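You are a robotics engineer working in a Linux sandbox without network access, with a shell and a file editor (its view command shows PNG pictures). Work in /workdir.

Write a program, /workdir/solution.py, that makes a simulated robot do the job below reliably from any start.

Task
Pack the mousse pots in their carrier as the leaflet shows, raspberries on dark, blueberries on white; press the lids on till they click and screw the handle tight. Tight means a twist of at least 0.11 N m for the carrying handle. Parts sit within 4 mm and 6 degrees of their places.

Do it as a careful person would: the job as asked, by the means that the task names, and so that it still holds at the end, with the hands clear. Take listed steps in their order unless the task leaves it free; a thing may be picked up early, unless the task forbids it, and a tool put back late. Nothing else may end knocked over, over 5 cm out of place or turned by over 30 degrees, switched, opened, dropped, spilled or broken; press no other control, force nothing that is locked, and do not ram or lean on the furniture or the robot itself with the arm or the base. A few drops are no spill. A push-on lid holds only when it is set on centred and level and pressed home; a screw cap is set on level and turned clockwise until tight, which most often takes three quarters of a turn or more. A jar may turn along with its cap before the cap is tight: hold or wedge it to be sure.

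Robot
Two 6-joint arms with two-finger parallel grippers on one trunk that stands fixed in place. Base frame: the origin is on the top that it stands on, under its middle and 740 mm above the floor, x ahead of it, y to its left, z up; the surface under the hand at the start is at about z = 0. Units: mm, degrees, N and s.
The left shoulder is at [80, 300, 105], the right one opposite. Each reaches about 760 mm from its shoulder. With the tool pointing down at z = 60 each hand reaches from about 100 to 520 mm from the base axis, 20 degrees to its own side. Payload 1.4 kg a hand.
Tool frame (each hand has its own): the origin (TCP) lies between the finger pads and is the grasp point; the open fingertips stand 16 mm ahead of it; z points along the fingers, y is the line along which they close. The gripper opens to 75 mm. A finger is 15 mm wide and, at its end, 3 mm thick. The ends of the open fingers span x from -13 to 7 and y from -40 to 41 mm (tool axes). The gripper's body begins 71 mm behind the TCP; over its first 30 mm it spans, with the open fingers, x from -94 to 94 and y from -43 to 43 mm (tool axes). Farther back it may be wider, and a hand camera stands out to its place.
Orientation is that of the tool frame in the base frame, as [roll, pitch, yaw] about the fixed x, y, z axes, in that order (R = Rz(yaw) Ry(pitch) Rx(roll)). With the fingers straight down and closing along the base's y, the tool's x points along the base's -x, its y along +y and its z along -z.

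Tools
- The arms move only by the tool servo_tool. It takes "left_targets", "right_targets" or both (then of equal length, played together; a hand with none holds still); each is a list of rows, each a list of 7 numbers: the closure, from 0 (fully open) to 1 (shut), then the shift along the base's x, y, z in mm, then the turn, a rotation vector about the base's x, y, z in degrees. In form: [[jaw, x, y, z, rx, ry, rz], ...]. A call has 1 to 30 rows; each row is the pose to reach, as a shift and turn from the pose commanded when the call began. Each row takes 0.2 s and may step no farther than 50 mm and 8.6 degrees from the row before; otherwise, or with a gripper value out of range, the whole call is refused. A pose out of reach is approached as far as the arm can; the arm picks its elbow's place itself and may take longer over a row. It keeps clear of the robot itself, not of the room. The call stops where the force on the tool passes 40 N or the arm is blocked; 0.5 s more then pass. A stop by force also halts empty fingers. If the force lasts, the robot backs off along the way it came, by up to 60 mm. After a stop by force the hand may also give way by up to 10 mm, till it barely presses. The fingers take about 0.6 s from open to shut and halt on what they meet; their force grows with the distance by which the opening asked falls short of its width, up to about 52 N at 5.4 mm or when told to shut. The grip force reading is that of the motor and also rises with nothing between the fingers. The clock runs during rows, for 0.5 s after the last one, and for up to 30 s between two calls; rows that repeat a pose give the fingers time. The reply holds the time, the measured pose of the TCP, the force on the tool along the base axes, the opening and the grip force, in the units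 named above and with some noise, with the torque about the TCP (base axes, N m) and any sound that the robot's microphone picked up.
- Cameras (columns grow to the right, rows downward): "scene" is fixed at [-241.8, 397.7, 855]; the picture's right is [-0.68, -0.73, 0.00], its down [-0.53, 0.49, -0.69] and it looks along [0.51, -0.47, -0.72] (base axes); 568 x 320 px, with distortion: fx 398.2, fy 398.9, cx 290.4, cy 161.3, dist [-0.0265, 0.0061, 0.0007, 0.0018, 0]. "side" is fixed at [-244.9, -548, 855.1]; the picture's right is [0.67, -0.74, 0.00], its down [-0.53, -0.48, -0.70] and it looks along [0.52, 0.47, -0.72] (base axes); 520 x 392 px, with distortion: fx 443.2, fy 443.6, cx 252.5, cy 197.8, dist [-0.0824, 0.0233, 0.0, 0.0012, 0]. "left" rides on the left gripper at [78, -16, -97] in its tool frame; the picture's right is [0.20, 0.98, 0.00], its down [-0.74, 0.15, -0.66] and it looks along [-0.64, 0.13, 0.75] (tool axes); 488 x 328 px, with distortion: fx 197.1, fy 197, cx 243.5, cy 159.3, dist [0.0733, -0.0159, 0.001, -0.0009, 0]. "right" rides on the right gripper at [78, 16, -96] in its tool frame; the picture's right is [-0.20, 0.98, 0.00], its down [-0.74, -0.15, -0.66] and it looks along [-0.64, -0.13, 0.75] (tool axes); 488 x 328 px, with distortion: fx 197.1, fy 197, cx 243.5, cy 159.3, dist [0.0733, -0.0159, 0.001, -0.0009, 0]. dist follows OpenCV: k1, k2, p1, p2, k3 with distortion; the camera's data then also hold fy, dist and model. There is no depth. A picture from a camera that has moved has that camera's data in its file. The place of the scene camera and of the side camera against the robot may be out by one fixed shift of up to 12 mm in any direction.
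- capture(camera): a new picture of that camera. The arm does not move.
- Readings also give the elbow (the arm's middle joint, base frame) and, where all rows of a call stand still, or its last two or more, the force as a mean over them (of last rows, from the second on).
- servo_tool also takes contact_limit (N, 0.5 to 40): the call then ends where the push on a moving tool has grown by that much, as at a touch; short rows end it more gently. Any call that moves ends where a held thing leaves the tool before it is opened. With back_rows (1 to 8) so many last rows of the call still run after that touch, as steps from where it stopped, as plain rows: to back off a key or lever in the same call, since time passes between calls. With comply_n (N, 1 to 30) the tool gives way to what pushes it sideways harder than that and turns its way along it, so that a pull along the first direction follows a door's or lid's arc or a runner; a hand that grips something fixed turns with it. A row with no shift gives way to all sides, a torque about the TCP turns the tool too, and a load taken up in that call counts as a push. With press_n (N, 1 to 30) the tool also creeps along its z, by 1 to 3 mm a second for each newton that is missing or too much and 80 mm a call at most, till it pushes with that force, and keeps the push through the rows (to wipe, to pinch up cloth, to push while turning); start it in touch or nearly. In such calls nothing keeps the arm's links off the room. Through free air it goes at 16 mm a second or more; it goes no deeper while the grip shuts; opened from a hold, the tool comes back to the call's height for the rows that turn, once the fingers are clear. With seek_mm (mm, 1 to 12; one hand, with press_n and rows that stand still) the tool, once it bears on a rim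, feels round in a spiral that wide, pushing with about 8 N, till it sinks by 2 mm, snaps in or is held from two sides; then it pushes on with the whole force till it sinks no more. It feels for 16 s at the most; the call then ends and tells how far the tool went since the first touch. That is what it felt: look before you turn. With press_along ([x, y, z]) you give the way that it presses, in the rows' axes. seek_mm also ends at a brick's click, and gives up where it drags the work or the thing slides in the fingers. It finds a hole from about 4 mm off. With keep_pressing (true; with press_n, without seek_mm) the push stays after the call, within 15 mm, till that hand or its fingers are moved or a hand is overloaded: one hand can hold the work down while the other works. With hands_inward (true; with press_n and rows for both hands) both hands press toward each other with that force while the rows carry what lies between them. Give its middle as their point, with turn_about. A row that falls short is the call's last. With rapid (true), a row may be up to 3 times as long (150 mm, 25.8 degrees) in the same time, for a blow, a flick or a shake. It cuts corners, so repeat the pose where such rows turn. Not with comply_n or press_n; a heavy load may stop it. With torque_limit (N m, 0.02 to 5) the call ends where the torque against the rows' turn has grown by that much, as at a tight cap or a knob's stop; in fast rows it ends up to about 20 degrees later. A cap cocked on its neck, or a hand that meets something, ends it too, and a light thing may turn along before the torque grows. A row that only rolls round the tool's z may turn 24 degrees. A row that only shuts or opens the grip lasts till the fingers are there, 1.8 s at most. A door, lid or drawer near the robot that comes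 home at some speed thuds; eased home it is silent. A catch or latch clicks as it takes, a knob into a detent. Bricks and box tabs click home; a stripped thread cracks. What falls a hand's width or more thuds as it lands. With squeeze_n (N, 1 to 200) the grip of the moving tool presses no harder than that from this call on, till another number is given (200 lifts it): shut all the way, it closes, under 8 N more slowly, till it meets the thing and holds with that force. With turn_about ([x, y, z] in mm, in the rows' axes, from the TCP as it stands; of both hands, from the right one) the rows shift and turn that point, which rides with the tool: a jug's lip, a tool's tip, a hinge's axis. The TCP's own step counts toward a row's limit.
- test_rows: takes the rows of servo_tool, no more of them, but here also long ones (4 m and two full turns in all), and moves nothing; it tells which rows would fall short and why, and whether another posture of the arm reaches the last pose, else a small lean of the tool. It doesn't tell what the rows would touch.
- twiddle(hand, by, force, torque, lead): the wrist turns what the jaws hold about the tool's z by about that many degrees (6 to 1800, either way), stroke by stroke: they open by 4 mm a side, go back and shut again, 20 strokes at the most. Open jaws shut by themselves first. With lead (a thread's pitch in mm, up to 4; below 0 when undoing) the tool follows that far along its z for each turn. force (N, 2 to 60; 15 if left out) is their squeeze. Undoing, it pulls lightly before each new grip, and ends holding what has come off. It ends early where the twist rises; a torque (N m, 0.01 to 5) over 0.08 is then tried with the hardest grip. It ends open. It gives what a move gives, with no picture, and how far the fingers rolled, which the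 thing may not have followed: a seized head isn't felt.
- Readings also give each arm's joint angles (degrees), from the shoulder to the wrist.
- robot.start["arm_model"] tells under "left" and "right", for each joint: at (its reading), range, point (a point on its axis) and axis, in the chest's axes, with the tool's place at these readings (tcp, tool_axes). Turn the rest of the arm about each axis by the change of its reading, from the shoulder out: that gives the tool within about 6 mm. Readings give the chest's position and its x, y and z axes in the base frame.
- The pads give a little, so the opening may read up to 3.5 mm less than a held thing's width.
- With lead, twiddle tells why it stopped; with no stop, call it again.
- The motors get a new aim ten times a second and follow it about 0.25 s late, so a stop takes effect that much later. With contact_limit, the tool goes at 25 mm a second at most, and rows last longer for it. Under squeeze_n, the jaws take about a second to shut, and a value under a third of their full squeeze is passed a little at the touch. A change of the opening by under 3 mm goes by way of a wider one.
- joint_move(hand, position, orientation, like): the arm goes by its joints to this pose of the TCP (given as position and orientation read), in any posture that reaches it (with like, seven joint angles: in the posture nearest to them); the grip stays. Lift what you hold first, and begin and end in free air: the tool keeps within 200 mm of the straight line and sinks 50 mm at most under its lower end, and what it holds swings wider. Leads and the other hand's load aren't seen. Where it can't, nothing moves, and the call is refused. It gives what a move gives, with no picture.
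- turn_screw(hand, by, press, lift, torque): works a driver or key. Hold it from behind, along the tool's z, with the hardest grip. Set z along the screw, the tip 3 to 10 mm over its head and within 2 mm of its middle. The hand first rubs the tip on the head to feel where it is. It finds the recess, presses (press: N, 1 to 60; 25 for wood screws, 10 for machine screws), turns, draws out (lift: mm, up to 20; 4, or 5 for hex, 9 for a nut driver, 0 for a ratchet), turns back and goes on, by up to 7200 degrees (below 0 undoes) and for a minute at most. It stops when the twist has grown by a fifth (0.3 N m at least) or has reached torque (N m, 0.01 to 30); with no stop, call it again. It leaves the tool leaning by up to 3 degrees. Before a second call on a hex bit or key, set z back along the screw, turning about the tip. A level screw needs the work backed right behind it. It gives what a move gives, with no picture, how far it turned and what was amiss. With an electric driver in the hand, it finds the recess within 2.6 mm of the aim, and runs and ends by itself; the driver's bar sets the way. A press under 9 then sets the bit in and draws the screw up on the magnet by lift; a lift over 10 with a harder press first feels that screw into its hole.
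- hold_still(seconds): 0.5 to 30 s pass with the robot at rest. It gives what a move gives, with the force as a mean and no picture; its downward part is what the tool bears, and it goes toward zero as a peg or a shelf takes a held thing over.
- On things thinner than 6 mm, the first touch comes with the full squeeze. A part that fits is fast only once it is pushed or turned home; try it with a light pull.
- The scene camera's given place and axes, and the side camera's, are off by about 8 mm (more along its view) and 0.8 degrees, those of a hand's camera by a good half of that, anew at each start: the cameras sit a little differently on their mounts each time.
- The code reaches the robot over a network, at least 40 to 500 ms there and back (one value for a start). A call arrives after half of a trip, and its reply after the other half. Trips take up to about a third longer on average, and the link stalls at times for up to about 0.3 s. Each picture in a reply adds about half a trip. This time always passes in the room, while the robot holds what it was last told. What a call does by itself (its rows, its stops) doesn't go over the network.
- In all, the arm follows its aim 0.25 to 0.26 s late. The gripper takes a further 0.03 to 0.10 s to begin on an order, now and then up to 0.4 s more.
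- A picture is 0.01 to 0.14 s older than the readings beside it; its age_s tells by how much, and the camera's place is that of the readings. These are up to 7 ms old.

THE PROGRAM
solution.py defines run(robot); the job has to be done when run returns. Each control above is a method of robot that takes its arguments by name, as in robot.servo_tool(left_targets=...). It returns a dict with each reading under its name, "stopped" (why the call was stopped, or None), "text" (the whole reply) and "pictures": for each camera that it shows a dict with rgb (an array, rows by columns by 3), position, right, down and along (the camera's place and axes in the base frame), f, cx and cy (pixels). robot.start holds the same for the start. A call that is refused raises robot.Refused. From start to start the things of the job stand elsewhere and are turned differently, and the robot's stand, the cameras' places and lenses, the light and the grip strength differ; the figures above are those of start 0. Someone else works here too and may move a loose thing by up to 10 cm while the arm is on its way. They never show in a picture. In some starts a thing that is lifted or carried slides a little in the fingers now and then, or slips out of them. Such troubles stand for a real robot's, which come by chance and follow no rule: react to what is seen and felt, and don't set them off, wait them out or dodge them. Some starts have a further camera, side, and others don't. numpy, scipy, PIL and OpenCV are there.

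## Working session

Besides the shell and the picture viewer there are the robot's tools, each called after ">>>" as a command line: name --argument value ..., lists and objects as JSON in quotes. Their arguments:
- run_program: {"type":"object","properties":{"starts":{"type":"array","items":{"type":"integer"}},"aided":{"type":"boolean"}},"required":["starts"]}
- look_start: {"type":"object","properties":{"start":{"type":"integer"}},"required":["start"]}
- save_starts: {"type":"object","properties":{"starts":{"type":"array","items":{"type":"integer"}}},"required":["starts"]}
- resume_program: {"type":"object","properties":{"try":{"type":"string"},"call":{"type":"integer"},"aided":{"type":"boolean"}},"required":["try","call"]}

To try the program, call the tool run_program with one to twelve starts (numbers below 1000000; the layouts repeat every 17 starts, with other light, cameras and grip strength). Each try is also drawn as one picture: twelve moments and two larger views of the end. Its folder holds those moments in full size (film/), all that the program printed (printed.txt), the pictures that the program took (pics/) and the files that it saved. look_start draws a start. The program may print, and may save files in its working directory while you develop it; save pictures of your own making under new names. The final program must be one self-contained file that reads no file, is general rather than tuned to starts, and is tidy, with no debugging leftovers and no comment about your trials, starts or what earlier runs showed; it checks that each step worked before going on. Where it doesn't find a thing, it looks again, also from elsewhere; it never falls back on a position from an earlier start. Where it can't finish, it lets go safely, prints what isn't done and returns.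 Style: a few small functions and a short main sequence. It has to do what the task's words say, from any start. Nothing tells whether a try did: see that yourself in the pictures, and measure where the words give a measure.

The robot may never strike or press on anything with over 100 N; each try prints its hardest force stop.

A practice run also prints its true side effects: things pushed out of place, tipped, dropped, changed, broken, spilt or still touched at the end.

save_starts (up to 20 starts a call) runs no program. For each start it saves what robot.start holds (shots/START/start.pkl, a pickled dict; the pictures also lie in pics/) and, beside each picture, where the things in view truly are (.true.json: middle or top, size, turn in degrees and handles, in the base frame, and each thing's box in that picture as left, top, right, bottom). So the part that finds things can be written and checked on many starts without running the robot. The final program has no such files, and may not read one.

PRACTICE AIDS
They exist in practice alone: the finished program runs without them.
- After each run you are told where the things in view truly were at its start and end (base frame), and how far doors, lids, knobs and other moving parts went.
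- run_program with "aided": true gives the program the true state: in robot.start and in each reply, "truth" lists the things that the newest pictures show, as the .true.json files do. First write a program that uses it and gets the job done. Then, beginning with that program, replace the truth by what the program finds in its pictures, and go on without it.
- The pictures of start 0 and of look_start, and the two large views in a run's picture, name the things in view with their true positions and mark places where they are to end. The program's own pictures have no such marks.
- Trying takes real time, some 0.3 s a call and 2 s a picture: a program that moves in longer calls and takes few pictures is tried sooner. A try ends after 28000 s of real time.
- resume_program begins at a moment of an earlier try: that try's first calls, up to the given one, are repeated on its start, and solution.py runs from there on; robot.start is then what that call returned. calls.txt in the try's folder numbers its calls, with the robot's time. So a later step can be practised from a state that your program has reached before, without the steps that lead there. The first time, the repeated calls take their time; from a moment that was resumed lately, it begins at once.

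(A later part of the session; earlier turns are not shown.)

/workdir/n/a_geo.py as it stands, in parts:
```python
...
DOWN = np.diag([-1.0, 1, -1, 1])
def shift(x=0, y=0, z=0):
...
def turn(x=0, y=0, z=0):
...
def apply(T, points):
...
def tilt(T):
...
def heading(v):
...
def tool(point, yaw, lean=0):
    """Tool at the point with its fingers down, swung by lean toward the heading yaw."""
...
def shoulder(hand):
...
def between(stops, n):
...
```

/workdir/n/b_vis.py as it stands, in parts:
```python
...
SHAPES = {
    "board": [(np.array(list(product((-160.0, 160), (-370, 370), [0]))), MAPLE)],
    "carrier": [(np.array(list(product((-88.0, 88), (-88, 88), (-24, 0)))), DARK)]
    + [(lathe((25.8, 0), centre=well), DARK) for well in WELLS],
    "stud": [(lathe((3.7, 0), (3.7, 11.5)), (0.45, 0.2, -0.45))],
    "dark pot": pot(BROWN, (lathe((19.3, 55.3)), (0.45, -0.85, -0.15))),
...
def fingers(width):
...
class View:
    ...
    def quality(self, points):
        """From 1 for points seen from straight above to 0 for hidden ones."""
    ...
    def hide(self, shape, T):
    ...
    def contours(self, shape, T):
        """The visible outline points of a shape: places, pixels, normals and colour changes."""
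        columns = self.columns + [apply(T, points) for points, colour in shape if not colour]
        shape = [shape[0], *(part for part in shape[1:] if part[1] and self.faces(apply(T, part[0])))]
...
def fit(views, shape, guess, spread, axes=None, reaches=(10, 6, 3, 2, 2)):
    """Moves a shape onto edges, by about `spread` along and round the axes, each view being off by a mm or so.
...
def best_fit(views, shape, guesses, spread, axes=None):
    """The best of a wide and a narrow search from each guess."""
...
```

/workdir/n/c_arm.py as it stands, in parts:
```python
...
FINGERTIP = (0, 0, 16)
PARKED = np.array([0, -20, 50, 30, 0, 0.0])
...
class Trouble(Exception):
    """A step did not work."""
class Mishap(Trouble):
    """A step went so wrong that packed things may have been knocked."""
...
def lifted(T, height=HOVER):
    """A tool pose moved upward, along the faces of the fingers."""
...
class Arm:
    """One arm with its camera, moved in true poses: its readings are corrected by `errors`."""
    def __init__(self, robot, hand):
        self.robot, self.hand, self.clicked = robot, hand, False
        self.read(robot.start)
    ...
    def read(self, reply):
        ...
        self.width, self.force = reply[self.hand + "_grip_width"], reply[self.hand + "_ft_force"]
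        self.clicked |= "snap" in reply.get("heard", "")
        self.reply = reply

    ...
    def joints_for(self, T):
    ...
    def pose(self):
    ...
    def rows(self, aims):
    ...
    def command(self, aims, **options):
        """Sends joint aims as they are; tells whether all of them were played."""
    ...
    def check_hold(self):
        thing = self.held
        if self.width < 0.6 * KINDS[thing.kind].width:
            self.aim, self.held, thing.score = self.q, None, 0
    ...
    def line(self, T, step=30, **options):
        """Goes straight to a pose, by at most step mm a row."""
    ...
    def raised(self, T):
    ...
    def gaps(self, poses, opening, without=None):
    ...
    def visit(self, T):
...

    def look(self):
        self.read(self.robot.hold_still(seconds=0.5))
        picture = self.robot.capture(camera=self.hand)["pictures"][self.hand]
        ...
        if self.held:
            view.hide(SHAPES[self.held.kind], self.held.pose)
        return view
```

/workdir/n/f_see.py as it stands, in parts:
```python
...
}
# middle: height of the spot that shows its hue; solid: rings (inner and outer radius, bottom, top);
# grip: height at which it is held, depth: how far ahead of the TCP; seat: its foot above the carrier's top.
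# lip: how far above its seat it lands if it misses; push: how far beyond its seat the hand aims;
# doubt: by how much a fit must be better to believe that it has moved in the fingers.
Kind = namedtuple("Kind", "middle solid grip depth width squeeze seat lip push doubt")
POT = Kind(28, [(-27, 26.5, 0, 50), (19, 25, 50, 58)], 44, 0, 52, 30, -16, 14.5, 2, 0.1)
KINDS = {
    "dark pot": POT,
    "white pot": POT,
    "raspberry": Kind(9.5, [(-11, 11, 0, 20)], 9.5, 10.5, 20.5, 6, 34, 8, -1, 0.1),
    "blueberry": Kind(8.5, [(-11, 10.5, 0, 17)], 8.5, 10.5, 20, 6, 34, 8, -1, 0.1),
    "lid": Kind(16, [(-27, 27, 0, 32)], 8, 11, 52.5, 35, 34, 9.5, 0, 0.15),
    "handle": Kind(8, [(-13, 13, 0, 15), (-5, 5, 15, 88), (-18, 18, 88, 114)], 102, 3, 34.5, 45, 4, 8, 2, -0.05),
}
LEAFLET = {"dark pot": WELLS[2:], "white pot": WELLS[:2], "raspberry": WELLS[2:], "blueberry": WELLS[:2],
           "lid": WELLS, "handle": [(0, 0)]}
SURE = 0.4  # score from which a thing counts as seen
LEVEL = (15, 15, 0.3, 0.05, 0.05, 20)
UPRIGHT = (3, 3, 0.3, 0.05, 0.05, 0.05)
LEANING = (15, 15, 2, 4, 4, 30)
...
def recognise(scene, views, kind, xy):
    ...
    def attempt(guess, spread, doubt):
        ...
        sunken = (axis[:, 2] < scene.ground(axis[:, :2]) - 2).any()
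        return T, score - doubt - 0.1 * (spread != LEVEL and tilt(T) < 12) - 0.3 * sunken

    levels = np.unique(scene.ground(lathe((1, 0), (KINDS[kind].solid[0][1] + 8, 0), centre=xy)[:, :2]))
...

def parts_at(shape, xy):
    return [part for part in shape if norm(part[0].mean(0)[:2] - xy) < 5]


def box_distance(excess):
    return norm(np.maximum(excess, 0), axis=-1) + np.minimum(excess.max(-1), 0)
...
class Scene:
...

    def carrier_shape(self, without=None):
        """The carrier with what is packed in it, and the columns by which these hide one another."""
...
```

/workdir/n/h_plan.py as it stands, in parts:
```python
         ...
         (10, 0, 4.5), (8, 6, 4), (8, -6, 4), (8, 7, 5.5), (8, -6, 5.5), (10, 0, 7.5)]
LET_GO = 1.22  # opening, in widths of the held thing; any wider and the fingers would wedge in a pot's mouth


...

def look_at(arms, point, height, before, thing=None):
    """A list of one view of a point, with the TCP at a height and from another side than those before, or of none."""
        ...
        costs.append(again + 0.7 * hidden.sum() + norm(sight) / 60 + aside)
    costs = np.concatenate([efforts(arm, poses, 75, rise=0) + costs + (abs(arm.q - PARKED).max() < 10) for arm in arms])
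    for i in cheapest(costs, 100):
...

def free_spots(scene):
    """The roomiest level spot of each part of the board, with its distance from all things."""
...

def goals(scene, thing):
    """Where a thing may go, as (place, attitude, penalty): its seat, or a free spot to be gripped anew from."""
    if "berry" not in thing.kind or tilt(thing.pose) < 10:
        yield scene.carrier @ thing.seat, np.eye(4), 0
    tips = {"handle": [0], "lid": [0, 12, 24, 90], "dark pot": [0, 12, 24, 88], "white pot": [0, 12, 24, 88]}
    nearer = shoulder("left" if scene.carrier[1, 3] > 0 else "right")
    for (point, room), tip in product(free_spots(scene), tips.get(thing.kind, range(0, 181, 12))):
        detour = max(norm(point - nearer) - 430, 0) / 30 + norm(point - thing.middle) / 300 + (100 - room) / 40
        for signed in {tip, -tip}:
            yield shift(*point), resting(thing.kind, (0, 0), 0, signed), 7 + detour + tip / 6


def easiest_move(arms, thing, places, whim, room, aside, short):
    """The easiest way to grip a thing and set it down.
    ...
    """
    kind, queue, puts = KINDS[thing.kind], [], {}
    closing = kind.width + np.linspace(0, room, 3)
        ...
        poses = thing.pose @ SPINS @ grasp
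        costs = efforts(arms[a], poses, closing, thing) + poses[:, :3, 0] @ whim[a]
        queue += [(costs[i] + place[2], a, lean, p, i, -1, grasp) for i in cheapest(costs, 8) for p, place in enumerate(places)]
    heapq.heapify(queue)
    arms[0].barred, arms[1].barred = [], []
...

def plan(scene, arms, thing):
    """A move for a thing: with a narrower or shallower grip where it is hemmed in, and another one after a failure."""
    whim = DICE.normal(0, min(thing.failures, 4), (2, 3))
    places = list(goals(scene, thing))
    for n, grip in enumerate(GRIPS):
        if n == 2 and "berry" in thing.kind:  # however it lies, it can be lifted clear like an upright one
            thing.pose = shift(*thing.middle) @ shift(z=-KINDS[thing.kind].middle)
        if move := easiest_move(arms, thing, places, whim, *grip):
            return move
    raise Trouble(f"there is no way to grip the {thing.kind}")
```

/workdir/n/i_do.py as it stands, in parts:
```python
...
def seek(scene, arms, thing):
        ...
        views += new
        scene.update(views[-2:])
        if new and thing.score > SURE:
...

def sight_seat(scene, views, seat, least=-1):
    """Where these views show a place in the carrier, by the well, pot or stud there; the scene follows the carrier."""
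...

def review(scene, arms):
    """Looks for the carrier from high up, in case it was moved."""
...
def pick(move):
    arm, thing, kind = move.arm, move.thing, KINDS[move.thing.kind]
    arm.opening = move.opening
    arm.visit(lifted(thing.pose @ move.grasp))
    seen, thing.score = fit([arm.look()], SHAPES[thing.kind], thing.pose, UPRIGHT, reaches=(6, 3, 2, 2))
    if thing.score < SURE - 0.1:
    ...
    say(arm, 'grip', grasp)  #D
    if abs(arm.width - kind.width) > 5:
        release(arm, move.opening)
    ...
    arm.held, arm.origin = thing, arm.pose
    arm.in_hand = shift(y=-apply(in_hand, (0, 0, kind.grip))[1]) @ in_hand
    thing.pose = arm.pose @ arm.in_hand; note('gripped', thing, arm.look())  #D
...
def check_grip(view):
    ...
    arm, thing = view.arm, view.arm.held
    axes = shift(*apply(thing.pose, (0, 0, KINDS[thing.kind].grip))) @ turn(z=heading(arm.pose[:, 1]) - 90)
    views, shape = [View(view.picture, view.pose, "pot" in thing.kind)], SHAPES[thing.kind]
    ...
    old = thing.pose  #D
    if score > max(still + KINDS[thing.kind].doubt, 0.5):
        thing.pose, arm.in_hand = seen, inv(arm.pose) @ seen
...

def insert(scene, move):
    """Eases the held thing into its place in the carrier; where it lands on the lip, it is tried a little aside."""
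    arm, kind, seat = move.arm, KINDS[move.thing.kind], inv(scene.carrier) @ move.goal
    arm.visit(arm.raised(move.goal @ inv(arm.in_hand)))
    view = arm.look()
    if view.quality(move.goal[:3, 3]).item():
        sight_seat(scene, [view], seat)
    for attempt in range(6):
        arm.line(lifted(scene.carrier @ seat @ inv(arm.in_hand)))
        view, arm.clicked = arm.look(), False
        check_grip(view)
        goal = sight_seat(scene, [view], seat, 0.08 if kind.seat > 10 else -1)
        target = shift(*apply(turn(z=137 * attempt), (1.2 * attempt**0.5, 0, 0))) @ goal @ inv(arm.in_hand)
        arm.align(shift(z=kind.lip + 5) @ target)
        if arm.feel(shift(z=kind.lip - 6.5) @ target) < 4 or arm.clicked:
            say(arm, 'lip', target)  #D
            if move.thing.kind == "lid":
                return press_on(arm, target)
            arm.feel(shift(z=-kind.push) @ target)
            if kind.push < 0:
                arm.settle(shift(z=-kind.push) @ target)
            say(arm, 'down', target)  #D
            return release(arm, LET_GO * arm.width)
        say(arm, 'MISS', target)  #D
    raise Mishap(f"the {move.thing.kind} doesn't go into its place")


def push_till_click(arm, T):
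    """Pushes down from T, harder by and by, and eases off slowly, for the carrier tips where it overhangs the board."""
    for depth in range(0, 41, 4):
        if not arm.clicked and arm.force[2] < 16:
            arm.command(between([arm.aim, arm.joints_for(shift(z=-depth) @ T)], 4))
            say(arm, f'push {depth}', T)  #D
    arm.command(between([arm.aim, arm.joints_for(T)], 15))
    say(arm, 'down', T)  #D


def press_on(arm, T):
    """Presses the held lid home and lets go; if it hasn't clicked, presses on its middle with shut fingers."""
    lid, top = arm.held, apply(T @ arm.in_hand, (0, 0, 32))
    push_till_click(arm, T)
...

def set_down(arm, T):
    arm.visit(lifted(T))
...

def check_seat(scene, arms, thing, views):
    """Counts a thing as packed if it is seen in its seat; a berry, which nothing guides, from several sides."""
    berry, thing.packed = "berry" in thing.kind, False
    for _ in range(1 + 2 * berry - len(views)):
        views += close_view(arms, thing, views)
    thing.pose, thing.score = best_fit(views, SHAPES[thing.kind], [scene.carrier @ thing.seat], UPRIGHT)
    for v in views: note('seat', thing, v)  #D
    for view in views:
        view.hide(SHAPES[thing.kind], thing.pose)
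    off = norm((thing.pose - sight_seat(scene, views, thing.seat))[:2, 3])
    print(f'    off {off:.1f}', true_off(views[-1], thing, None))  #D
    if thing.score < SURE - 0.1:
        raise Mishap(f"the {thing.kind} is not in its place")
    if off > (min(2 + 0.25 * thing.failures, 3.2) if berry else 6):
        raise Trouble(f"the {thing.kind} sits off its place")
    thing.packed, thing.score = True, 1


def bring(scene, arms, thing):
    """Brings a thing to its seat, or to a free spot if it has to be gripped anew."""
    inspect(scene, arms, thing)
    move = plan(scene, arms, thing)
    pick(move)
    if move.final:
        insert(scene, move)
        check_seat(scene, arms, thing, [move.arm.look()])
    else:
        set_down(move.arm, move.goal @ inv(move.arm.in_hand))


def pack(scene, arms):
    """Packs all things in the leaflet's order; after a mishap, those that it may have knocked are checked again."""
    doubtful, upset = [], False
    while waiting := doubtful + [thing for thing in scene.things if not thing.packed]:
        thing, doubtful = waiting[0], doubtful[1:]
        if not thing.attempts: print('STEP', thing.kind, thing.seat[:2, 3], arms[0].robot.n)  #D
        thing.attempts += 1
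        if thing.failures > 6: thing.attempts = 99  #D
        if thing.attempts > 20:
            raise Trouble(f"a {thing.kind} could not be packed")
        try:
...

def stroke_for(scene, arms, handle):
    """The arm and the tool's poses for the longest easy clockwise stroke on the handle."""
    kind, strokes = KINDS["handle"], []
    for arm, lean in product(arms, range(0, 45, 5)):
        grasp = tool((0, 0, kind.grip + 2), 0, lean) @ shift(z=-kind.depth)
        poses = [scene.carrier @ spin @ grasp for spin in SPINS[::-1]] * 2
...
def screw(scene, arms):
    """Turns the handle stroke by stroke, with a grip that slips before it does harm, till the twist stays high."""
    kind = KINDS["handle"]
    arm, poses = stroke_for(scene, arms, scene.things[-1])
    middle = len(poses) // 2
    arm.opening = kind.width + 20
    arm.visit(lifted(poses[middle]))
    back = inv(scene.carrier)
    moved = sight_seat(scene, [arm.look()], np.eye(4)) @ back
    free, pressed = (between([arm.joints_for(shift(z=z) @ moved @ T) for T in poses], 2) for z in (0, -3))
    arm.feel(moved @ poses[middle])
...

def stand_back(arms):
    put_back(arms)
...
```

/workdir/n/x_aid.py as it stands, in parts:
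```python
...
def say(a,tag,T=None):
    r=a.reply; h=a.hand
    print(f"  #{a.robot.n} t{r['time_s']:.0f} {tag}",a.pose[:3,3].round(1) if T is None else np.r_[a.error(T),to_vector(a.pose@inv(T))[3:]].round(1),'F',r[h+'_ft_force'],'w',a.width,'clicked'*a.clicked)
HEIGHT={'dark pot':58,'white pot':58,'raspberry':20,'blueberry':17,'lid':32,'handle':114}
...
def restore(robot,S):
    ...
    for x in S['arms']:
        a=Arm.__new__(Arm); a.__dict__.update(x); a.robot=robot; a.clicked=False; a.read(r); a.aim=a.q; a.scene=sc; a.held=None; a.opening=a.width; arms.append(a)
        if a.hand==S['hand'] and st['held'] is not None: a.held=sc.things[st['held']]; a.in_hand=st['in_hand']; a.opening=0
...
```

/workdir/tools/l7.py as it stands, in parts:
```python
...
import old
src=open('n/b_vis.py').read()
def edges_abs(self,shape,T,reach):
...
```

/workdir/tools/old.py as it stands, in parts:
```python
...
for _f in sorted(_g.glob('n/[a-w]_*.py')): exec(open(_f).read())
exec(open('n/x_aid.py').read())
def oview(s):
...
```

```bash
cd /workdir && export OMP_NUM_THREADS=1 OPENBLAS_NUM_THREADS=1; cat > /tmp/e.py <<'E'
import sys; sys.path.insert(0,'tools')
from sub import *
B='n/b_vis.py'; F='n/f_see.py'; A='n/c_arm.py'; P='n/h_plan.py'; D='n/i_do.py'
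sub(B,"columns = self.columns + [apply(T, points) for points, colour in shape if not colour]","columns = [apply(T, points) for points, colour in shape if not colour] or self.columns")
sub(F,'''        return T, score - doubt - 0.1 * (spread != LEVEL and tilt(T) < 12) - 0.3 * sunken
''','''        unseen = min((np.mean(view.quality(axis) == 0) for view in views), default=1)
        return T, score - doubt - 0.1 * (spread != LEVEL and tilt(T) < 12) - 0.3 * (sunken + unseen)
''')
block(F,'# middle: height','LEAFLET =','''# middle: height of the spot that shows its hue; solid: rings (inner and outer radius, bottom, top);
# grip: height at which it is held, depth: how far ahead of the TCP; seat: its foot above the carrier's top;
# lip: how far above its seat it lands if it misses; push: how far beyond its seat the hand aims;
# doubt: by how much a fit must be better to believe that it has moved in the fingers;
# tips: the tilts at which it may be set down.
Spec = namedtuple("Spec", "middle solid grip depth width squeeze seat lip push doubt tips")
POT = Spec(28, [(-27, 26.5, 0, 50), (19, 25, 50, 58)], 44, 0, 52, 30, -16, 14.5, 2, 0.1, [0, 12, 24, 88])
KINDS = {
    "dark pot": POT,
    "white pot": POT,
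    "raspberry": Spec(9.5, [(-11, 11, 0, 20)], 9.5, 10.5, 20.5, 6, 34, 8, -1, 0.1, range(0, 181, 12)),
    "blueberry": Spec(8.5, [(-11, 10.5, 0, 17)], 8.5, 10.5, 20, 6, 34, 8, -1, 0.1, range(0, 181, 12)),
    "lid": Spec(16, [(-27, 27, 0, 32)], 8, 11, 52.5, 35, 34, 9.5, 0, 0.15, [0, 12, 24, 90]),
    "handle": Spec(8, [(-13, 13, 0, 15), (-5, 5, 15, 88), (-18, 18, 88, 114)], 102, 3, 34.5, 45, 4, 8, 2, -0.05, [0]),
}
# A fallen handle whose knob is hemmed in is held by its stem and laid down in the open.
BY_STEM = [KINDS["handle"]._replace(solid=KINDS["handle"].solid[::2], grip=grip, depth=8, width=10, tips=[88])
           for grip in (55, 32)]
''')
block(F,'''def parts_at(''','def box_distance','''def parts_at(shape, xy):
    return [part for part in shape if norm(part[0].mean(0)[:2] - xy) < 5]


''')
sub(F,'''    def carrier_shape(''','''    def columns(self, without):
        return [apply(thing.pose, column) for thing in self.things if thing.packed and thing is not without
                for column in thing.columns(3)]

    def carrier_shape(''')
sub(A,'''    def look(self):
''','''    def look(self, thing=None):
''')
sub(A,'''self.held.pose)
        return view''','''self.held.pose)
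        if thing:
            view.columns = self.scene.columns(without=thing)
        return view''')
sub(A,"self.robot, self.hand, self.clicked = robot, hand, False","self.robot, self.hand, self.clicks = robot, hand, 0")
sub(A,'''        self.clicked |= "snap" in reply.get("heard", "")
''','''        self.clicks += reply.get("heard", "").count("snap") - reply.get("heard", "").count("pop")
''')
sub(A,"KINDS[thing.kind].width","thing.spec.width")
block(P,'def goals(','def easiest_move','''def goals(scene, thing):
    """Where a thing may go, as (place, attitude, penalty): its seat, or a free spot to be gripped anew from."""
    if 0 in thing.spec.tips and ("berry" not in thing.kind or tilt(thing.pose) < 10):
        yield scene.carrier @ thing.seat, np.eye(4), 0
    nearer = shoulder("left" if scene.carrier[1, 3] > 0 else "right")
    for (point, room), tip in product(free_spots(scene), thing.spec.tips):
        detour = max(norm(point - nearer) - 430, 0) / 30 + norm(point - thing.middle) / 300 + (100 - room) / 40
        for signed in {tip, -tip}:
            yield shift(*point), resting(thing.kind, (0, 0), 0, signed), 6 + thing.attempts + detour + tip / 6


''')
sub(P,"kind, queue, puts = KINDS[thing.kind], [], {}","spec, queue, puts = thing.spec, [], {}")
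s=open(P).read().replace('kind.width','spec.width').replace('kind.grip','spec.grip').replace('kind.depth','spec.depth'); open(P,'w').write(s)
sub(P,'''        costs = efforts(arms[a], poses, closing, thing) + poses[:, :3, 0] @ whim[a]
        queue += [(costs[i] + place[2], a, lean, p, i, -1, grasp) for i in cheapest(costs, 8) for p, place in enumerate(places)]
''','''        costs = efforts(arms[a], poses, closing, None if spec in BY_STEM else thing) + poses[:, :3, 0] @ whim[a]
        out_of_sight = max(inv(lifted(grasp))[0, 3] - 62, 0) / 6
        queue += [(costs[i] + (place[2] or out_of_sight), a, lean, p, i, -1, grasp)
                  for i in cheapest(costs, 8) for p, place in enumerate(places)]
''')
block(P,'def plan(',None,'''def plan(scene, arms, thing):
    """A move for a thing: with a narrower or shallower grip where it is hemmed in, and another one after a failure."""
    whim = DICE.normal(0, min(thing.failures, 4), (2, 3))
    specs = [KINDS[thing.kind]] + BY_STEM * (thing.kind == "handle" and tilt(thing.pose) > 20)
    for grip, thing.spec in product(GRIPS, specs):
        if grip not in GRIPS[:2] and "berry" in thing.kind:  # however it lies, it can be lifted clear like an upright one
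            thing.pose = shift(*thing.middle) @ shift(z=-thing.spec.middle)
        else:
            places = list(goals(scene, thing))
        if move := easiest_move(arms, thing, places, whim, *grip):
            return move
    raise Trouble(f"there is no way to grip the {thing.kind}")


''')
sub(P,'''LET_GO = 1.22  # opening, in widths of the held thing; any wider and the fingers would wedge in a pot's mouth
''','''

def letting_go(width):
    """The opening that frees a thing; any wider and the fingers would wedge in a pot's mouth."""
    return max(1.22 * width, 18)
''')
sub(P,"LET_GO * spec.width","letting_go(spec.width)")
s=open(D).read().replace('LET_GO * arm.width','letting_go(arm.width)'); open(D,'w').write(s)
sub(D,"scene.update(views[-2:])","scene.update(views[-3:])")
block(D,'def sight_seat(','def review(','''def sight_seat(scene, views, thing, least=-1):
    """Where these views show a thing's seat, by the well, pot or stud there; the scene follows the carrier."""
    shape = scene.carrier_shape(without=thing)
    seen, score = best_fit(views, shape, [scene.carrier], LEVEL)
    note_carrier(scene, seen, score, views[-1])  #D
    if score < SURE - 0.05 or norm((seen - scene.carrier)[:3, 3]) > 9:
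        raise Trouble("the carrier is not where it was")
    scene.move_carrier(seen)
    near = parts_at(shape[1:], thing.seat[:2, 3]) + [part for part in shape if not part[1]]
    seen, score = fit(views, near, seen, UPRIGHT, reaches=(4, 2, 2))
    print(f'    local s{score:.2f}', (seen @ thing.seat)[:3, 3], 'must' * (least > 0))  #D
    if score < least:
        raise Mishap("a place in the carrier is not as it should be")
    return seen @ thing.seat


''')
sub(D,"    arm, thing, kind = move.arm, move.thing, KINDS[move.thing.kind]","    arm, thing, spec = move.arm, move.thing, move.thing.spec")
sub(D,"fit([arm.look()], SHAPES","fit([arm.look(thing)], SHAPES")
sub(D,"KINDS[thing.kind].grip","thing.spec.grip")
sub(D,"KINDS[thing.kind].doubt","thing.spec.doubt")
block(D,'def insert(','def set_down(','''def insert(scene, move):
    """Eases the held thing into its place in the carrier; where it lands on the lip, it is tried a little aside."""
    arm, thing, spec, clicks = move.arm, move.thing, move.thing.spec, move.arm.clicks
    arm.visit(arm.raised(move.goal @ inv(arm.in_hand)))
    view = arm.look()
    if view.quality(move.goal[:3, 3]).item():
        sight_seat(scene, [view], thing)
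    for attempt in range(8):
        arm.line(lifted(scene.carrier @ thing.seat @ inv(arm.in_hand)))
        view = arm.look()
        check_grip(view)
        goal = sight_seat(scene, [view], thing, 0.08 if spec.seat > 10 else -1)
        target = shift(*apply(turn(z=137 * attempt), (max(attempt - 0.7, 0) ** 0.5, 0, 0))) @ goal @ inv(arm.in_hand)
        arm.align(shift(z=spec.lip + 5) @ target)
        if arm.feel(shift(z=spec.lip - 6.5) @ target) < 4 or arm.clicks > clicks:
            say(arm, 'lip', target)  #D
            if thing.kind == "lid":
                push_till_click(arm, target, clicks)
            else:
                arm.feel(shift(z=-spec.push) @ target)
            if spec.push < 0:
                arm.settle(shift(z=-spec.push) @ target)
            say(arm, 'down', target)  #D
            return release(arm, letting_go(arm.width))
        say(arm, 'MISS', target)  #D
    raise Mishap(f"the {thing.kind} doesn't go into its place")


def push_till_click(arm, T, clicks):
    """Pushes down from T, harder by and by; eases off slowly, for the carrier tips where it overhangs the board."""
    depth = -4
    while arm.clicks <= clicks and arm.force[2] < 16 and depth < 40:
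        depth += 4
        arm.command(between([arm.aim, arm.joints_for(shift(z=-depth) @ T)], 4))
        say(arm, f'push {depth}', T)  #D
    while arm.force[2] > 3 and depth > 0:
        depth -= 2
        arm.command(between([arm.aim, arm.joints_for(shift(z=-depth) @ T)], 3))
        say(arm, f'push {depth}', T)  #D


def press_lid(arms, lid):
    """Presses on the middle of a lid with shut fingers."""
    poses = [tool(apply(lid.pose, (0, 0, 32)), *way) @ inv(shift(*FINGERTIP)) for way in product(range(0, 360, 15), range(0, 50, 10))]
    arm, on_top = first_reached(arms, poses, [efforts(arm, poses, 0, lid, rise=25) for arm in arms])
    if arm:
        arm.opening = 0
        arm.visit(lifted(on_top, 25))
        arm.align(shift(z=8) @ on_top)
        say(arm, 'PRESS', on_top)  #D
        push_till_click(arm, on_top, arm.clicks)
        arm.line(lifted(on_top, 25), 15)


def latch_lids(scene, arms):
    """Presses on the lids, the latest first, till as many have clicked and not popped off again as are on."""
    lids = [thing for thing in scene.things if thing.packed and thing.kind == "lid"]
    untried = list(lids)
    while sum(arm.clicks for arm in arms) < len(lids):
        if not untried:
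            lids[-1].packed = False
            raise Trouble("a lid doesn't click")
        press_lid(arms, untried.pop())


''')
block(D,'def check_seat(','def stroke_for(','''def check_seat(scene, arms, thing, views):
    """Sees whether a thing is in its seat; a berry, which nothing guides, is looked at from several sides."""
    berry = "berry" in thing.kind
    for _ in range(1 + 2 * berry - len(views)):
        views += close_view(arms, thing, views)
    seen, score = best_fit(views, SHAPES[thing.kind], [scene.carrier @ thing.seat], UPRIGHT)
    thing.pose, thing.score = seen, score  #D
    for v in views: note('seat', thing, v)  #D
    thing.score = 1  #D
    for view in views:
        view.hide(SHAPES[thing.kind], seen)
    off = norm((seen - sight_seat(scene, views, thing))[:2, 3])
    print(f'    off {off:.1f}', true_off(views[-1], thing, None))  #D
    thing.pose = seen
    if score < SURE - 0.1 or off > (min(2 + 0.25 * thing.failures, 3.2) if berry else 6):
        thing.packed, thing.score = False, score
        raise (Trouble if score > SURE else Mishap)(f"the {thing.kind} is off its place")


def bring(scene, arms, thing):
    """Brings a thing to its seat, or to a free spot if it has to be gripped anew."""
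    inspect(scene, arms, thing)
    move = plan(scene, arms, thing)
    pick(move)
    if move.final:
        insert(scene, move)
        thing.packed, thing.score = True, 1
        check_seat(scene, arms, thing, [move.arm.look(thing)])
    else:
        set_down(move.arm, move.goal @ inv(move.arm.in_hand))


def pack(scene, arms):
    """Packs all things in the leaflet's order; after a mishap, those that it may have knocked are checked again."""
    doubtful = scene.uppermost()
    upset = bool(doubtful)
    while waiting := doubtful + [thing for thing in scene.things if not thing.packed]:
        thing = waiting[0]
        if not thing.attempts: print('STEP', thing.kind, thing.seat[:2, 3], arms[0].robot.n)  #D
        thing.attempts += 1
        if thing.failures > 6: thing.attempts = 99  #D
        if thing.attempts > 20:
            raise Trouble(f"a {thing.kind} could not be packed")
        try:
            if upset:
                put_back(arms)
                review(scene, arms)
            if thing.packed:
                check_seat(scene, arms, thing, [])
            else:
                bring(scene, arms, thing)
            latch_lids(scene, arms)
            doubtful, upset = doubtful[1:], False
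        except Trouble as trouble:
            print(f"Trying again: {trouble}.")
            thing.failures, upset = thing.failures + 1, True
            doubtful = scene.uppermost() if isinstance(trouble, Mishap) else [thing] * thing.packed + doubtful[1:]


''')
sub(D,'''    kind, strokes = KINDS["handle"], []''','''    spec, strokes = handle.spec, []''')
sub(D,'''    kind = KINDS["handle"]
    arm, poses = stroke_for(scene, arms, scene.things[-1])
''','''    handle, spec = scene.things[-1], KINDS["handle"]
    arm, poses = stroke_for(scene, arms, handle)
''')
sub(D,'''    back = inv(scene.carrier)
    moved = sight_seat(scene, [arm.look()], np.eye(4)) @ back
''','''    seen, score = best_fit([arm.look(handle)], SHAPES["handle"], [scene.carrier @ handle.seat], UPRIGHT)
    handle.pose, handle.score = seen, score; note('screw', handle, VIEWS[-1]); handle.score = 1  #D
    if score < SURE - 0.1:
        raise Trouble("the handle is not where it was")
    moved = shift(*(seen - scene.carrier)[:2, 3])
''')
sub(D,'''        pack(scene, arms)
        print('STEP screw')  #D
        retry(screw, scene, arms)
''','''        retry(assemble, scene, arms)
''')
sub(D,'''def stand_back(''','''def assemble(scene, arms):
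    pack(scene, arms)
    print('STEP screw')  #D
    screw(scene, arms)
    latch_lids(scene, arms)


def stand_back(''')
s=open(D).read()
for a in 'width grip depth squeeze'.split(): s=s.replace('kind.'+a,'spec.'+a)
open(D,'w').write(s)
sub(P,'''def look_at(''','''def first_reached(arms, poses, costs):
    """The arm and the pose that cost least and have a clear way, or twice None; costs holds a row for each arm."""
    for i in cheapest(np.ravel(costs), 100):
        arm, T = arms[i // len(poses)], poses[i % len(poses)]
        if arm.reaches(T):
            return arm, T
    return None, None


def look_at(''')
block(P,'    costs = np.concatenate([efforts(arm, poses, 75','def free_spots','''    costs = [efforts(arm, poses, 75, rise=0) + costs + (abs(arm.q - PARKED).max() < 10) for arm in arms]
    arm, T = first_reached(arms, poses, costs)
    if not arm:
        return []
    arm.opening = 75
    arm.visit(T)
    return [arm.look(thing)]


''')
X='n/x_aid.py'
sub(X,"'clicked'*a.clicked","'c',a.clicks")
sub(X,"def look(self):\n    v=_look(self)","def look(self,thing=None):\n    v=_look(self,thing)")
sub(X,"a.clicked=False; a.read(r)","a.clicks=sum(t.packed and t.kind=='lid' for t in sc.things)*(not arms); a.read(r)")
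E
python3 /tmp/e.py; ./mk; grep -n "clicked\|LET_GO\|KINDS\[" n/[a-w]*.py | cut -c1-140; cat tools/fake3.py | head -70
```

```text
n/f_see.py:34:BY_STEM = [KINDS["handle"]._replace(solid=KINDS["handle"].solid[::2], grip=grip, depth=8, width=10, tips=[88])
n/f_see.py:132:    T = shift(*xy) @ turn(z=yaw) @ turn(y=tip) @ shift(z=-KINDS[kind].middle)
n/f_see.py:155:        axis = apply(T, np.linspace((0, 0, 6), (0, 0, KINDS[kind].solid[-1][3] - 6)))
n/f_see.py:160:    levels = np.unique(scene.ground(lathe((1, 0), (KINDS[kind].solid[0][1] + 8, 0), centre=xy)[:, :2]))
n/f_see.py:161:    views = nearest_views(views, np.r_[xy, levels[-1] + KINDS[kind].middle])
n/f_see.py:228:        self.kind, self.spec, self.seat = kind, KINDS[kind], shift(*place, KINDS[kind].seat)
n/f_see.py:284:                height[norm(xy - thing.pose[:2, 3], axis=-1) < 26] = CARRIER_TOP + KINDS["lid"].seat
n/f_see.py:304:        size = KINDS[kind].solid[0][1]
n/f_see.py:305:        hues = likeness(views, self.ground(GRID) + KINDS[kind].middle)
n/f_see.py:325:            middle = apply(pose, (0, 0, KINDS[kind].middle))
n/f_see.py:327:            if lost and score > SURE and middle[0] < 650 and all(thing.distance(middle) > 0.7 * KINDS[kind].middle
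n/h_plan.py:122:    specs = [KINDS[thing.kind]] + BY_STEM * (thing.kind == "handle" and tilt(thing.pose) > 20)
n/i_do.py:181:    """Presses on the lids, the latest first, till as many have clicked and not popped off again as are on."""
n/i_do.py:285:    handle, spec = scene.things[-1], KINDS["handle"]
exec(open('tools/fake2.py').read().split('old.run(F)')[0])
_t=Arm.travel
def travel(self,T):
    if not self.route(T):
        up, over, end = map(self.joints_for, (self.raised(self.pose), self.raised(T), T))
        builtins.print('q',self.q.round(),up.round(),over.round(),end.round(), self.pose[:3,3], self.raised(self.pose)[:3,3],T[:3,3])
        inward = -SIDE[self.hand]
        detours = [[], [(over[0], up)], [(up[0], over)], [((up[0] + over[0]) / 2, ALOFT)], [(0, up), (0, ALOFT), (0, over)]]
        detours += [[(q[0] + swerve * inward, q) for q in (up, over)] for swerve in (15, 30)]
        routes = [[up, *(np.r_[facing, q[1:]] for facing, q in detour), over, end] for detour in detours]
        for stops in routes:
            P=list(map(self.pose_at, between([self.q, *stops], 10)))
            g=self.gaps(P, self.span); builtins.print(g.min(1).round().astype(int)[:30]); i=g.min(1).argmin(); c,r=hand_balls(self.hand,self.span); j=g[i].argmin(); builtins.print(*((c[j],r[j],apply(P[i],c[j])) if j<len(c) else ['load' if j<g.shape[1]-3 else forearm(self.hand,self.joints_for(P[i]))[j-g.shape[1]]]))
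        builtins.print(self.gaps([self.pose, T], self.span).min(1))
        sys.exit()
    _t(self,T)
Arm.travel=travel
old.run(F)
```

```bash
cd /workdir && export OMP_NUM_THREADS=1 OPENBLAS_NUM_THREADS=1; cat > /tmp/e.py <<'E'
import sys; sys.path.insert(0,'tools')
from sub import *
P='n/h_plan.py'; D='n/i_do.py'
sub(P,'out_of_sight = max(inv(lifted(grasp))[0, 3] - 62, 0) / 6','stud_unseen = max(inv(lifted(grasp))[0, 3] - 62, 0) / 6 * (thing.kind == "handle")')
sub(P,'or out_of_sight','or stud_unseen')
sub(D,'''            latch_lids(scene, arms)
            doubtful, upset = doubtful[1:], False
''','''            doubtful, upset = doubtful[1:], False
            if not doubtful:
                latch_lids(scene, arms)
''')
sub(D,'min(2 + 0.25','min(1.75 + 0.25')
sub(D,"        if thing.failures > 6: thing.attempts = 99  #D\n","        if thing.failures > 7: give_up(scene, thing); doubtful = []; continue  #D\n")
open('n/x_aid.py','a').write('''
def give_up(scene,thing):
    print('Stopped: GIVE UP',thing.kind); raise KeyError
''')
E
python3 /tmp/e.py; cat > n/exp/chaos.py <<'E'

import os
RND=np.random.default_rng(int.from_bytes(os.urandom(4),'big'))
DROPS={12:RND.integers(2,45),int(RND.integers(8,12)):RND.integers(2,45),int(RND.integers(4,8)):RND.integers(2,45)}
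_command=Arm.command
def command(self,aims,**o):
    k=self.held and ALL.index(self.held)
    if self.held and k in DROPS:
        if DROPS[k]<len(aims):
            n=DROPS.pop(k); R=self.rows(aims[:n+1]); R[-1:,0]=1-(self.width+12)/75; R=np.vstack([R,R[-1]])
            self.read(self.robot.servo_tool(**{self.hand+'_targets':R.tolist()})); self.aim=self.q
            print('Trying DROP',self.held.kind,self.pose[:3,3].round()); self.width=0; self.check_hold()
        DROPS[k]-=len(aims)
    return _command(self,aims,**o)
Arm.command=command
ALL=[]; _ns=note_scene
def note_scene(scene): ALL[:]=scene.things; _ns(scene)
def give_up(scene,thing):
    print('Stopped: GIVE UP',thing.kind)
    if thing.kind=='handle': raise KeyError
    scene.things.remove(thing)
_seek=seek
def seek(scene,arms,thing):
    try: return _seek(scene,arms,thing)
    except Trouble as e:
        if "be found" in str(e): thing.failures=9
        raise
E
./mk; sed -i 's/a.clicked=False/a.clicks=0/' tools/ds.py; (time python3 tools/fake3.py 3 2>&1 | tail -12 | cut -c1-300) & 
python3 - <<'E'
import sys; sys.path.insert(0,'tools')
from pl import *
for run,i in (('028_start57',151),('028_start62',132),('028_start55',150),('028_start57',(175,176,177)),('022_start16',(150,151,152)),('028_start55',(177,178,179))):
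    if type(i) is int: sc,arms=state(run,i+1); th=sc.things[-1]
    else:
        sc,arms=state(run,i[0]); V,_,d=load2(run,align=False); th=sc.things[-1]; vs=[V[k] for k in i]
        for v in vs: v.columns=sc.columns(th)
        th.score=0; sc.update(vs)
    th.attempts=1; t0=time.time(); print(run,th.middle.round(),round(tilt(th.pose)),round(th.score,2))
    try: m=plan(sc,arms,th); T=th.pose@m.grasp; print('   grip',th.spec.grip,'yaw',round(heading(T[:,1])-90),'lean',round(tilt(DOWN@T)),'gap',m.arm.gaps([T],m.opening,th).min().round(1))
    except Trouble as e: print(e)
    print('   t',round(time.time()-t0,1))
E
wait
```

```text
1 Traceback (most recent call last):
  File "<string>", line 352, in run
  File "<string>", line 326, in retry
  File "<string>", line 333, in assemble
  File "<string>", line 255, in pack
  File "<string>", line 226, in bring
  File "<string>", line 29, in inspect
  File "<string>", line 29, in rec
  File "<string>", line 29, in <lambda>
numpy._core._exceptions._UFuncNoLoopError: ufunc 'subtract' did not contain a loop with signature matching types (dtype('float64'), dtype('<U8')) -> None

028_start57 [507. -16.  23.] 0 0.86
 plan right cost 7.9 lean 40 room 22 inset 0,0 goal [333.  44.  43.] tip 0 n 2 [33. 32. 71. 39. -3.  4.] [51. 10. 94. 37. -1.  2.]
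   grip 102 yaw 28 lean 40 gap 19.8
   t 0.6
028_start62 [ 306. -325.   30.] 88 0.67
 plan right cost 15.2 lean 70 room 22 inset 0,0 goal [ 450. -323.   15.] tip 0 n 186 [-30.  35.  86.  75.  18.  19.] [ -0. -11. 144. -20.  -7.   1.]
   grip 102 yaw -54 lean 20 gap 1.6
   t 0.5
028_start55 [ 475. -384.   23.] 0 0.85
 plan right cost 1.3 lean 25 room 22 inset 0,0 goal [409. -56.  43.] tip 0 n 2 [-11.  23.  80.  56.   0.  -1.] [34. 24. 72. 63.  1. -2.]
   grip 102 yaw -7 lean 25 gap 89.8
   t 0.6
028_start57 [512. -16.  27.] 47 0.65
 plan right cost 28.6 lean 90 room 22 inset 0,0 goal [221. -98.  29.] tip 88 n 24 [25. 34. 87. 10. 12. 19.] [ 32.   7. 116.  57.  -1.  62.]
   grip 55 yaw 22 lean 51 gap 4.6
   t 0.6
022_start16 [ 451. -281.   32.] 98 0.61
 plan right cost 24.2 lean 110 room 22 inset 0,0 goal [ 346. -392.   29.] tip 88 n 40 [  7.  33.  82.  50.   1. -22.] [-18.   8. 116.  32.  -1.   2.]
   grip 55 yaw 30 lean 13 gap 1.9
   t 0.7
028_start55 [415. -38.  47.] 92 0.53
 plan left cost 13.2 lean -50 room 22 inset 0,0 goal [411. -58.  43.] tip 0 n 148 [-23.  34.  81.  55. -43.  82.] [-64.  40.  67.  63.  48. 101.]
   grip 102 yaw -107 lean 42 gap 10.2
   t 0.9
real	0m1.678s
user	0m1.593s
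sys	0m0.068s
```

```bash
cd /workdir && export OMP_NUM_THREADS=1 OPENBLAS_NUM_THREADS=1; sed -n 15,60p tools/fake2.py | cut -c1-220
```

```text
                assert len(rows)<=30 and norm(np.diff(np.vstack([[0,0,0],rows[:,1:4]]),axis=0),axis=1).max()<50 and np.degrees((Rs[1:]*Rs[:-1].inv()).magnitude()).max()<8.6
                s.r[h+'_position']=p+rows[-1,1:4]; s.r[h+'_orientation']=(Rs[-1]*R).as_euler('xyz',degrees=True); s.t+=len(rows)*.2+.8
                s.r[h+'_grip_width']=max(75*(1-rows[-1,0]),s.w); s.r['heard']='snap' if s.r[h+'_position'][2]<(85 if n%2 else 115) and s.w>52 and (n%2 or s.r[h+'_position'][2]>114) else ''
        return dict(s.r)
    def hold_still(s,**k): s.t+=.8; return dict(s.r)
    def capture(s,camera): s.pics+=1; return s.start
    def test_rows(s,**k):
        assert len(list(k.values())[0])<=30; return {'text':''}
n=int(sys.argv[1]); F=Fake(n); F.w=0; sc,_=layout(n)
def gb(arms):
    for a in arms: a.line(a.raised(a.pose),15); a.scene=sc
    return sc
old.get_bearings=gb; old.fit=lambda v,s,g,*a,**k:(g,.9); Scene.update=lambda s,v:None
def rec(v,k,xy,l):
    t=min(sc.things,key=lambda t:norm(t.middle[:2]-xy)+99*(t.kind!=k)); F.w=KINDS[k].width
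    return (resting(k,xy,15,0) if 5<tilt(t.pose)<25 and abs(bottom(k,t.pose)-14)<1.5 else t.pose),.9
old.recognise=rec; old.berry_pose=lambda v,t:t.pose; old.mouth_first=lambda v,t:t.pose
old.FRICTION*=0; old.review=lambda s,a:None; old.check_grip=lambda v:None; os.makedirs(f"/tmp/fk{n}",exist_ok=True); os.chdir(f"/tmp/fk{n}")
for k in KINDS:
    if sum(t.kind==k for t in sc.things)<len(LEAFLET[k]): t=Thing(k,LEAFLET[k][-1]); t.pose=shift(*free_spots(sc)[0][0]); t.score=1; sc.things.append(t); sc.things.sort(key=lambda t:list(KINDS).index(t.kind))
old.run(F); print(F.t,F.pics)
```

```bash
cd /workdir && export OMP_NUM_THREADS=1 OPENBLAS_NUM_THREADS=1; sed -i 's/def rec(v,k,xy,l)/def rec(_,v,k,xy)/' tools/fake2.py; (python3 tools/fake3.py 3 2>&1 | tail -8 | cut -c1-300) & (python3 tools/fake3.py 11 2>&1 | tail -8 | cut -c1-300); wait; cat > tools/o7.py <<'E'
# survey regression: rebuild the Scene from the first 24 views and compare with the truth
from ds import *
from multiprocessing import Pool
def one(run):
    V,arms,d=load2(run,align=False,upto=24); sc=Scene(V[2:],d['carrier']); o=run
    for t in d['all']:
        k=NAMES.get(t['name'])
        if k in(None,'carrier'): continue
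        c=np.array(t['centre']); th=min([x for x in sc.things if x.kind==k],key=lambda x:norm(apply(x.pose,(0,0,t['size'][2]/2))-c)); e=apply(th.pose,(0,0,t['size'][2]/2))-c
        o+=f" {k[0]}{th.score*100:.0f}"
        if norm(e)>6 or (abs(tilt(th.pose)-t['tilt'])>6 and 'berry' not in k): o+=f"(BAD e{norm(e):.0f} T{tilt(th.pose):.0f}/{t['tilt']})"
    return o
if __name__=='__main__': print('\n'.join(Pool(2).map(one,sys.argv[1:])))
E
python3 tools/o7.py 028_start{53,55,57,60,62,65,66} 026_start{11,8,16}
```

```text
13 a pose is beyond the right arm's reach.
14 the handle doesn't get tight.
15 the handle doesn't get tight.
16 Stopped: the handle doesn't get tight. Not done: tightening the handle.
13 Traceback (most recent call last):
  File "<string>", line 352, in run
  File "<string>", line 326, in retry
  File "<string>", line 333, in assemble
  File "<string>", line 245, in pack
  File "<string>", line 68, in give_up
KeyError

028_start53 d78 r83 w67 b87 w67(BAD e269 T0/22) b90 d75 r78 l67 l82 l74 l75 h79
028_start55 d68 r80 w45 b85 w64(BAD e2 T180/0) b83 d73 r82 l49 l83 l82 l76 h88
028_start57 d54 r78 w57 b82 w66 b87 d73 r73 l85 l78 l65 l75 h83
028_start60 d82 r82 w62 b69 w73(BAD e2 T180/0) b88 d81 r70 l78 l78 l59 h86 l75
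028_start62 d73 r74 w67(BAD e261 T180/0) b92 w67(BAD e2 T180/0) b88 d70 r77 l82 l79 l74 l65 h68
028_start65 d65 r78 w74 b41 w68 b92 d81 r81 l81 l72 l81 l61 h69
028_start66 d75 w70 b90 w70(BAD e2 T180/0) b78 d61 r79 l75 l62 l75 l85 h84 r76
026_start11 d71 r67 w65(BAD e261 T180/0) b91 w65(BAD e2 T180/0) b88 d67 r73 l77 l69 l68 l59 h65
026_start8 d82 r80 w78 b91 w67 b82 d73 r81 l83 l70 l66 l76 h85
026_start16 d73 r80 w56 b87 w60 b88 d84 r79 l63 l78 l79 l60 h84
```

```bash
cd /workdir && for r in 028_start53 028_start62 026_start11; do grep SCENE runs/$r/log.txt | cut -c1-170; done; ./lg 028_start62 3 4 | cut -c1-120 | head -24; grep -n "STEP handle" -A14 /tmp/fk11/log.txt | cut -c1-170
```

```text
SCENE [ 236.  -222.3] 171 d[317. 131.  43.]T0s0.78 d[143. 168.  26.]T88s0.75 w[434. 299.  43.]T0s0.67 w[ 350.    0. -472.]T0s0.00 r[216.  35.  25.]T0s0.83 r[497. -24.  24
SCENE [213.7 -70.3] 153 d[352. 130.  43.]T0s0.73 d[391. -40.  43.]T0s0.70 w[383. 303.  45.]T180s0.67 w[ 350.    0. -472.]T0s0.00 r[144. 122.  10.]T0s0.77 r[501. 139.  25.
SCENE [213.7 -69.9] 153 d[352. 130.  43.]T0s0.71 d[391. -40.  43.]T0s0.67 w[383. 303.  45.]T180s0.65 w[ 350.    0. -472.]T0s0.00 r[144. 123.  10.]T0s0.73 r[500. 139.  25.
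STEP white pot [49. 49.] 193
 v37 seen [384.4 303.6 43.6] T0.0 s0.61 | err [-0.6 -0.4 -0.4] T0
 plan left cost 0.4 lean 20 room 22 inset 0,0 goal [149. -92. 23.] tip 0 n 6 [ 1. 5. 115. 40. -0. -2.] [-77. 20. 93. 46.
 v38 hover [385.2 302.5 43.6] T0.0 s0.64 | err [ 0.2 -1.5 -0.4] T0
 #217 t348 grip [ 0.2 -0. -3.1 -0.1 0.4 0.1] F [0.3, 0.5, 0.4] w 51.0 
 v39 gripped [385.2 302.5 43.6] T0.0 s0.64 | err [ 0.2 -0.5 -0.4] T0
 local s0.98 [147.51 -92.21 23.63] 
 v41 held 0.84/0.84 [ 0.4 -0.1 -0.3 0. 0.5 0. ] [146.8 -90. 94.3] T0.6 s0.64 | err [-0.2 1. 1.3] T1
 local s1.00 [147.31 -92.92 23.47] 
 #233 t370 lip [-0.1 0.2 9.6 -0.2 0. 0. ] F [0.6, 0.6, -1.1] w 51.0 
 #234 t372 down [-0.3 0. -0.2 0. -0. -0. ] F [0.7, 0.5, 2.5] w 51.0 
 v42 seat [148. -92.8 52.1] T0.0 s0.57 | err [1. 1.2 0.1] T0
 local s0.00 [147.38 -90.81 23.96] 
 off 2.1 true [-1.1 -0.6] z52.0 T0
STEP white pot [-49. -49.] 238
 v43 seen [444.7 50.3 44. ] T0.0 s0.61 | err [ 0.7 1.3 -0. ] T0
 plan left cost 0.7 lean 20 room 22 inset 0,0 goal [279. -49. 23.] tip 0 n 4 [-33. 34. 76. 50. -2. 1.] [-58. 23. 90. 47.
 v44 hover [444.7 49.4 44.1] T0.0 s0.46 | err [0.7 0.4 0.1] T0
 #259 t404 grip [-0.2 0.2 -0.1 -0.1 0.1 0. ] F [-0.5, 0.2, 1.5] w 51.3 
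 v45 gripped [444.7 49.5 44.1] T0.0 s0.46 | err [ 0.7 -0.5 0.1] T0
 local s1.00 [279.12 -49.9 23.52] 
 v47 held 0.77/0.77 [-0.3 -0.1 0.6 -0. -0.3 0. ] [277.7 -48.7 100.6] T0.4 s0.46 | err [-0.3 0.3 0.6] T0
 local s1.00 [278.95 -49.81 23.84] 
 #277 t425 lip [-0.1 -0.8 10. -0.2 -0.1 -0. ] F [0.3, -1.1, -1.0] w 51.3 
314:STEP handle [0. 0.] 733
315-  v103 seen [ 335. -365.   31.] T87.0 s0.90 
316-  v104 seen [ 335. -365.   31.] T87.0 s0.90 
317-  v105 seen [ 335. -365.   31.] T87.0 s0.90 
318-  v106 seen [ 335. -365.   31.] T87.0 s0.90 
319-  v107 seen [ 335. -365.   31.] T87.0 s0.90 
320- plan right cost 14.9 lean 70 room 22 inset 0,0 goal [ 438. -311.   15.] tip 0 n 191 [-29.  33.  87.  75.   9.  32.] [ -3. -17. 148. -20.   2.  -1.]
321-  v108 hover [ 335. -365.   31.] T87.0 s0.90 
322-  #773 t0 entry [-0.  0.  0. -0. -0. -0.] F [0.5, -0.4, 1.1] w 56.5 c 36
323-  #774 t0 round [-0.  0.  0. -0. -0. -0.] F [0.5, -0.4, 1.1] w 56.5 c 36
324-  #775 t0 grip [-0.  0.  0. -0. -0. -0.] F [0.5, -0.4, 1.1] w 34.5 c 36
325-  v109 gripped [ 335. -365.   31.] T87.0 s0.90 
326-  #784 t0 entry [-0.  0.  0. -0. -0. -0.] F [0.5, -0.4, 1.1] w 34.5 c 36
327-  #785 t0 set [-0.  0.  0. -0. -0. -0.] F [0.5, -0.4, 1.1] w 34.5 c 36
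328-  v110 seen [ 438. -311.   72.] T0.0 s0.90 
```

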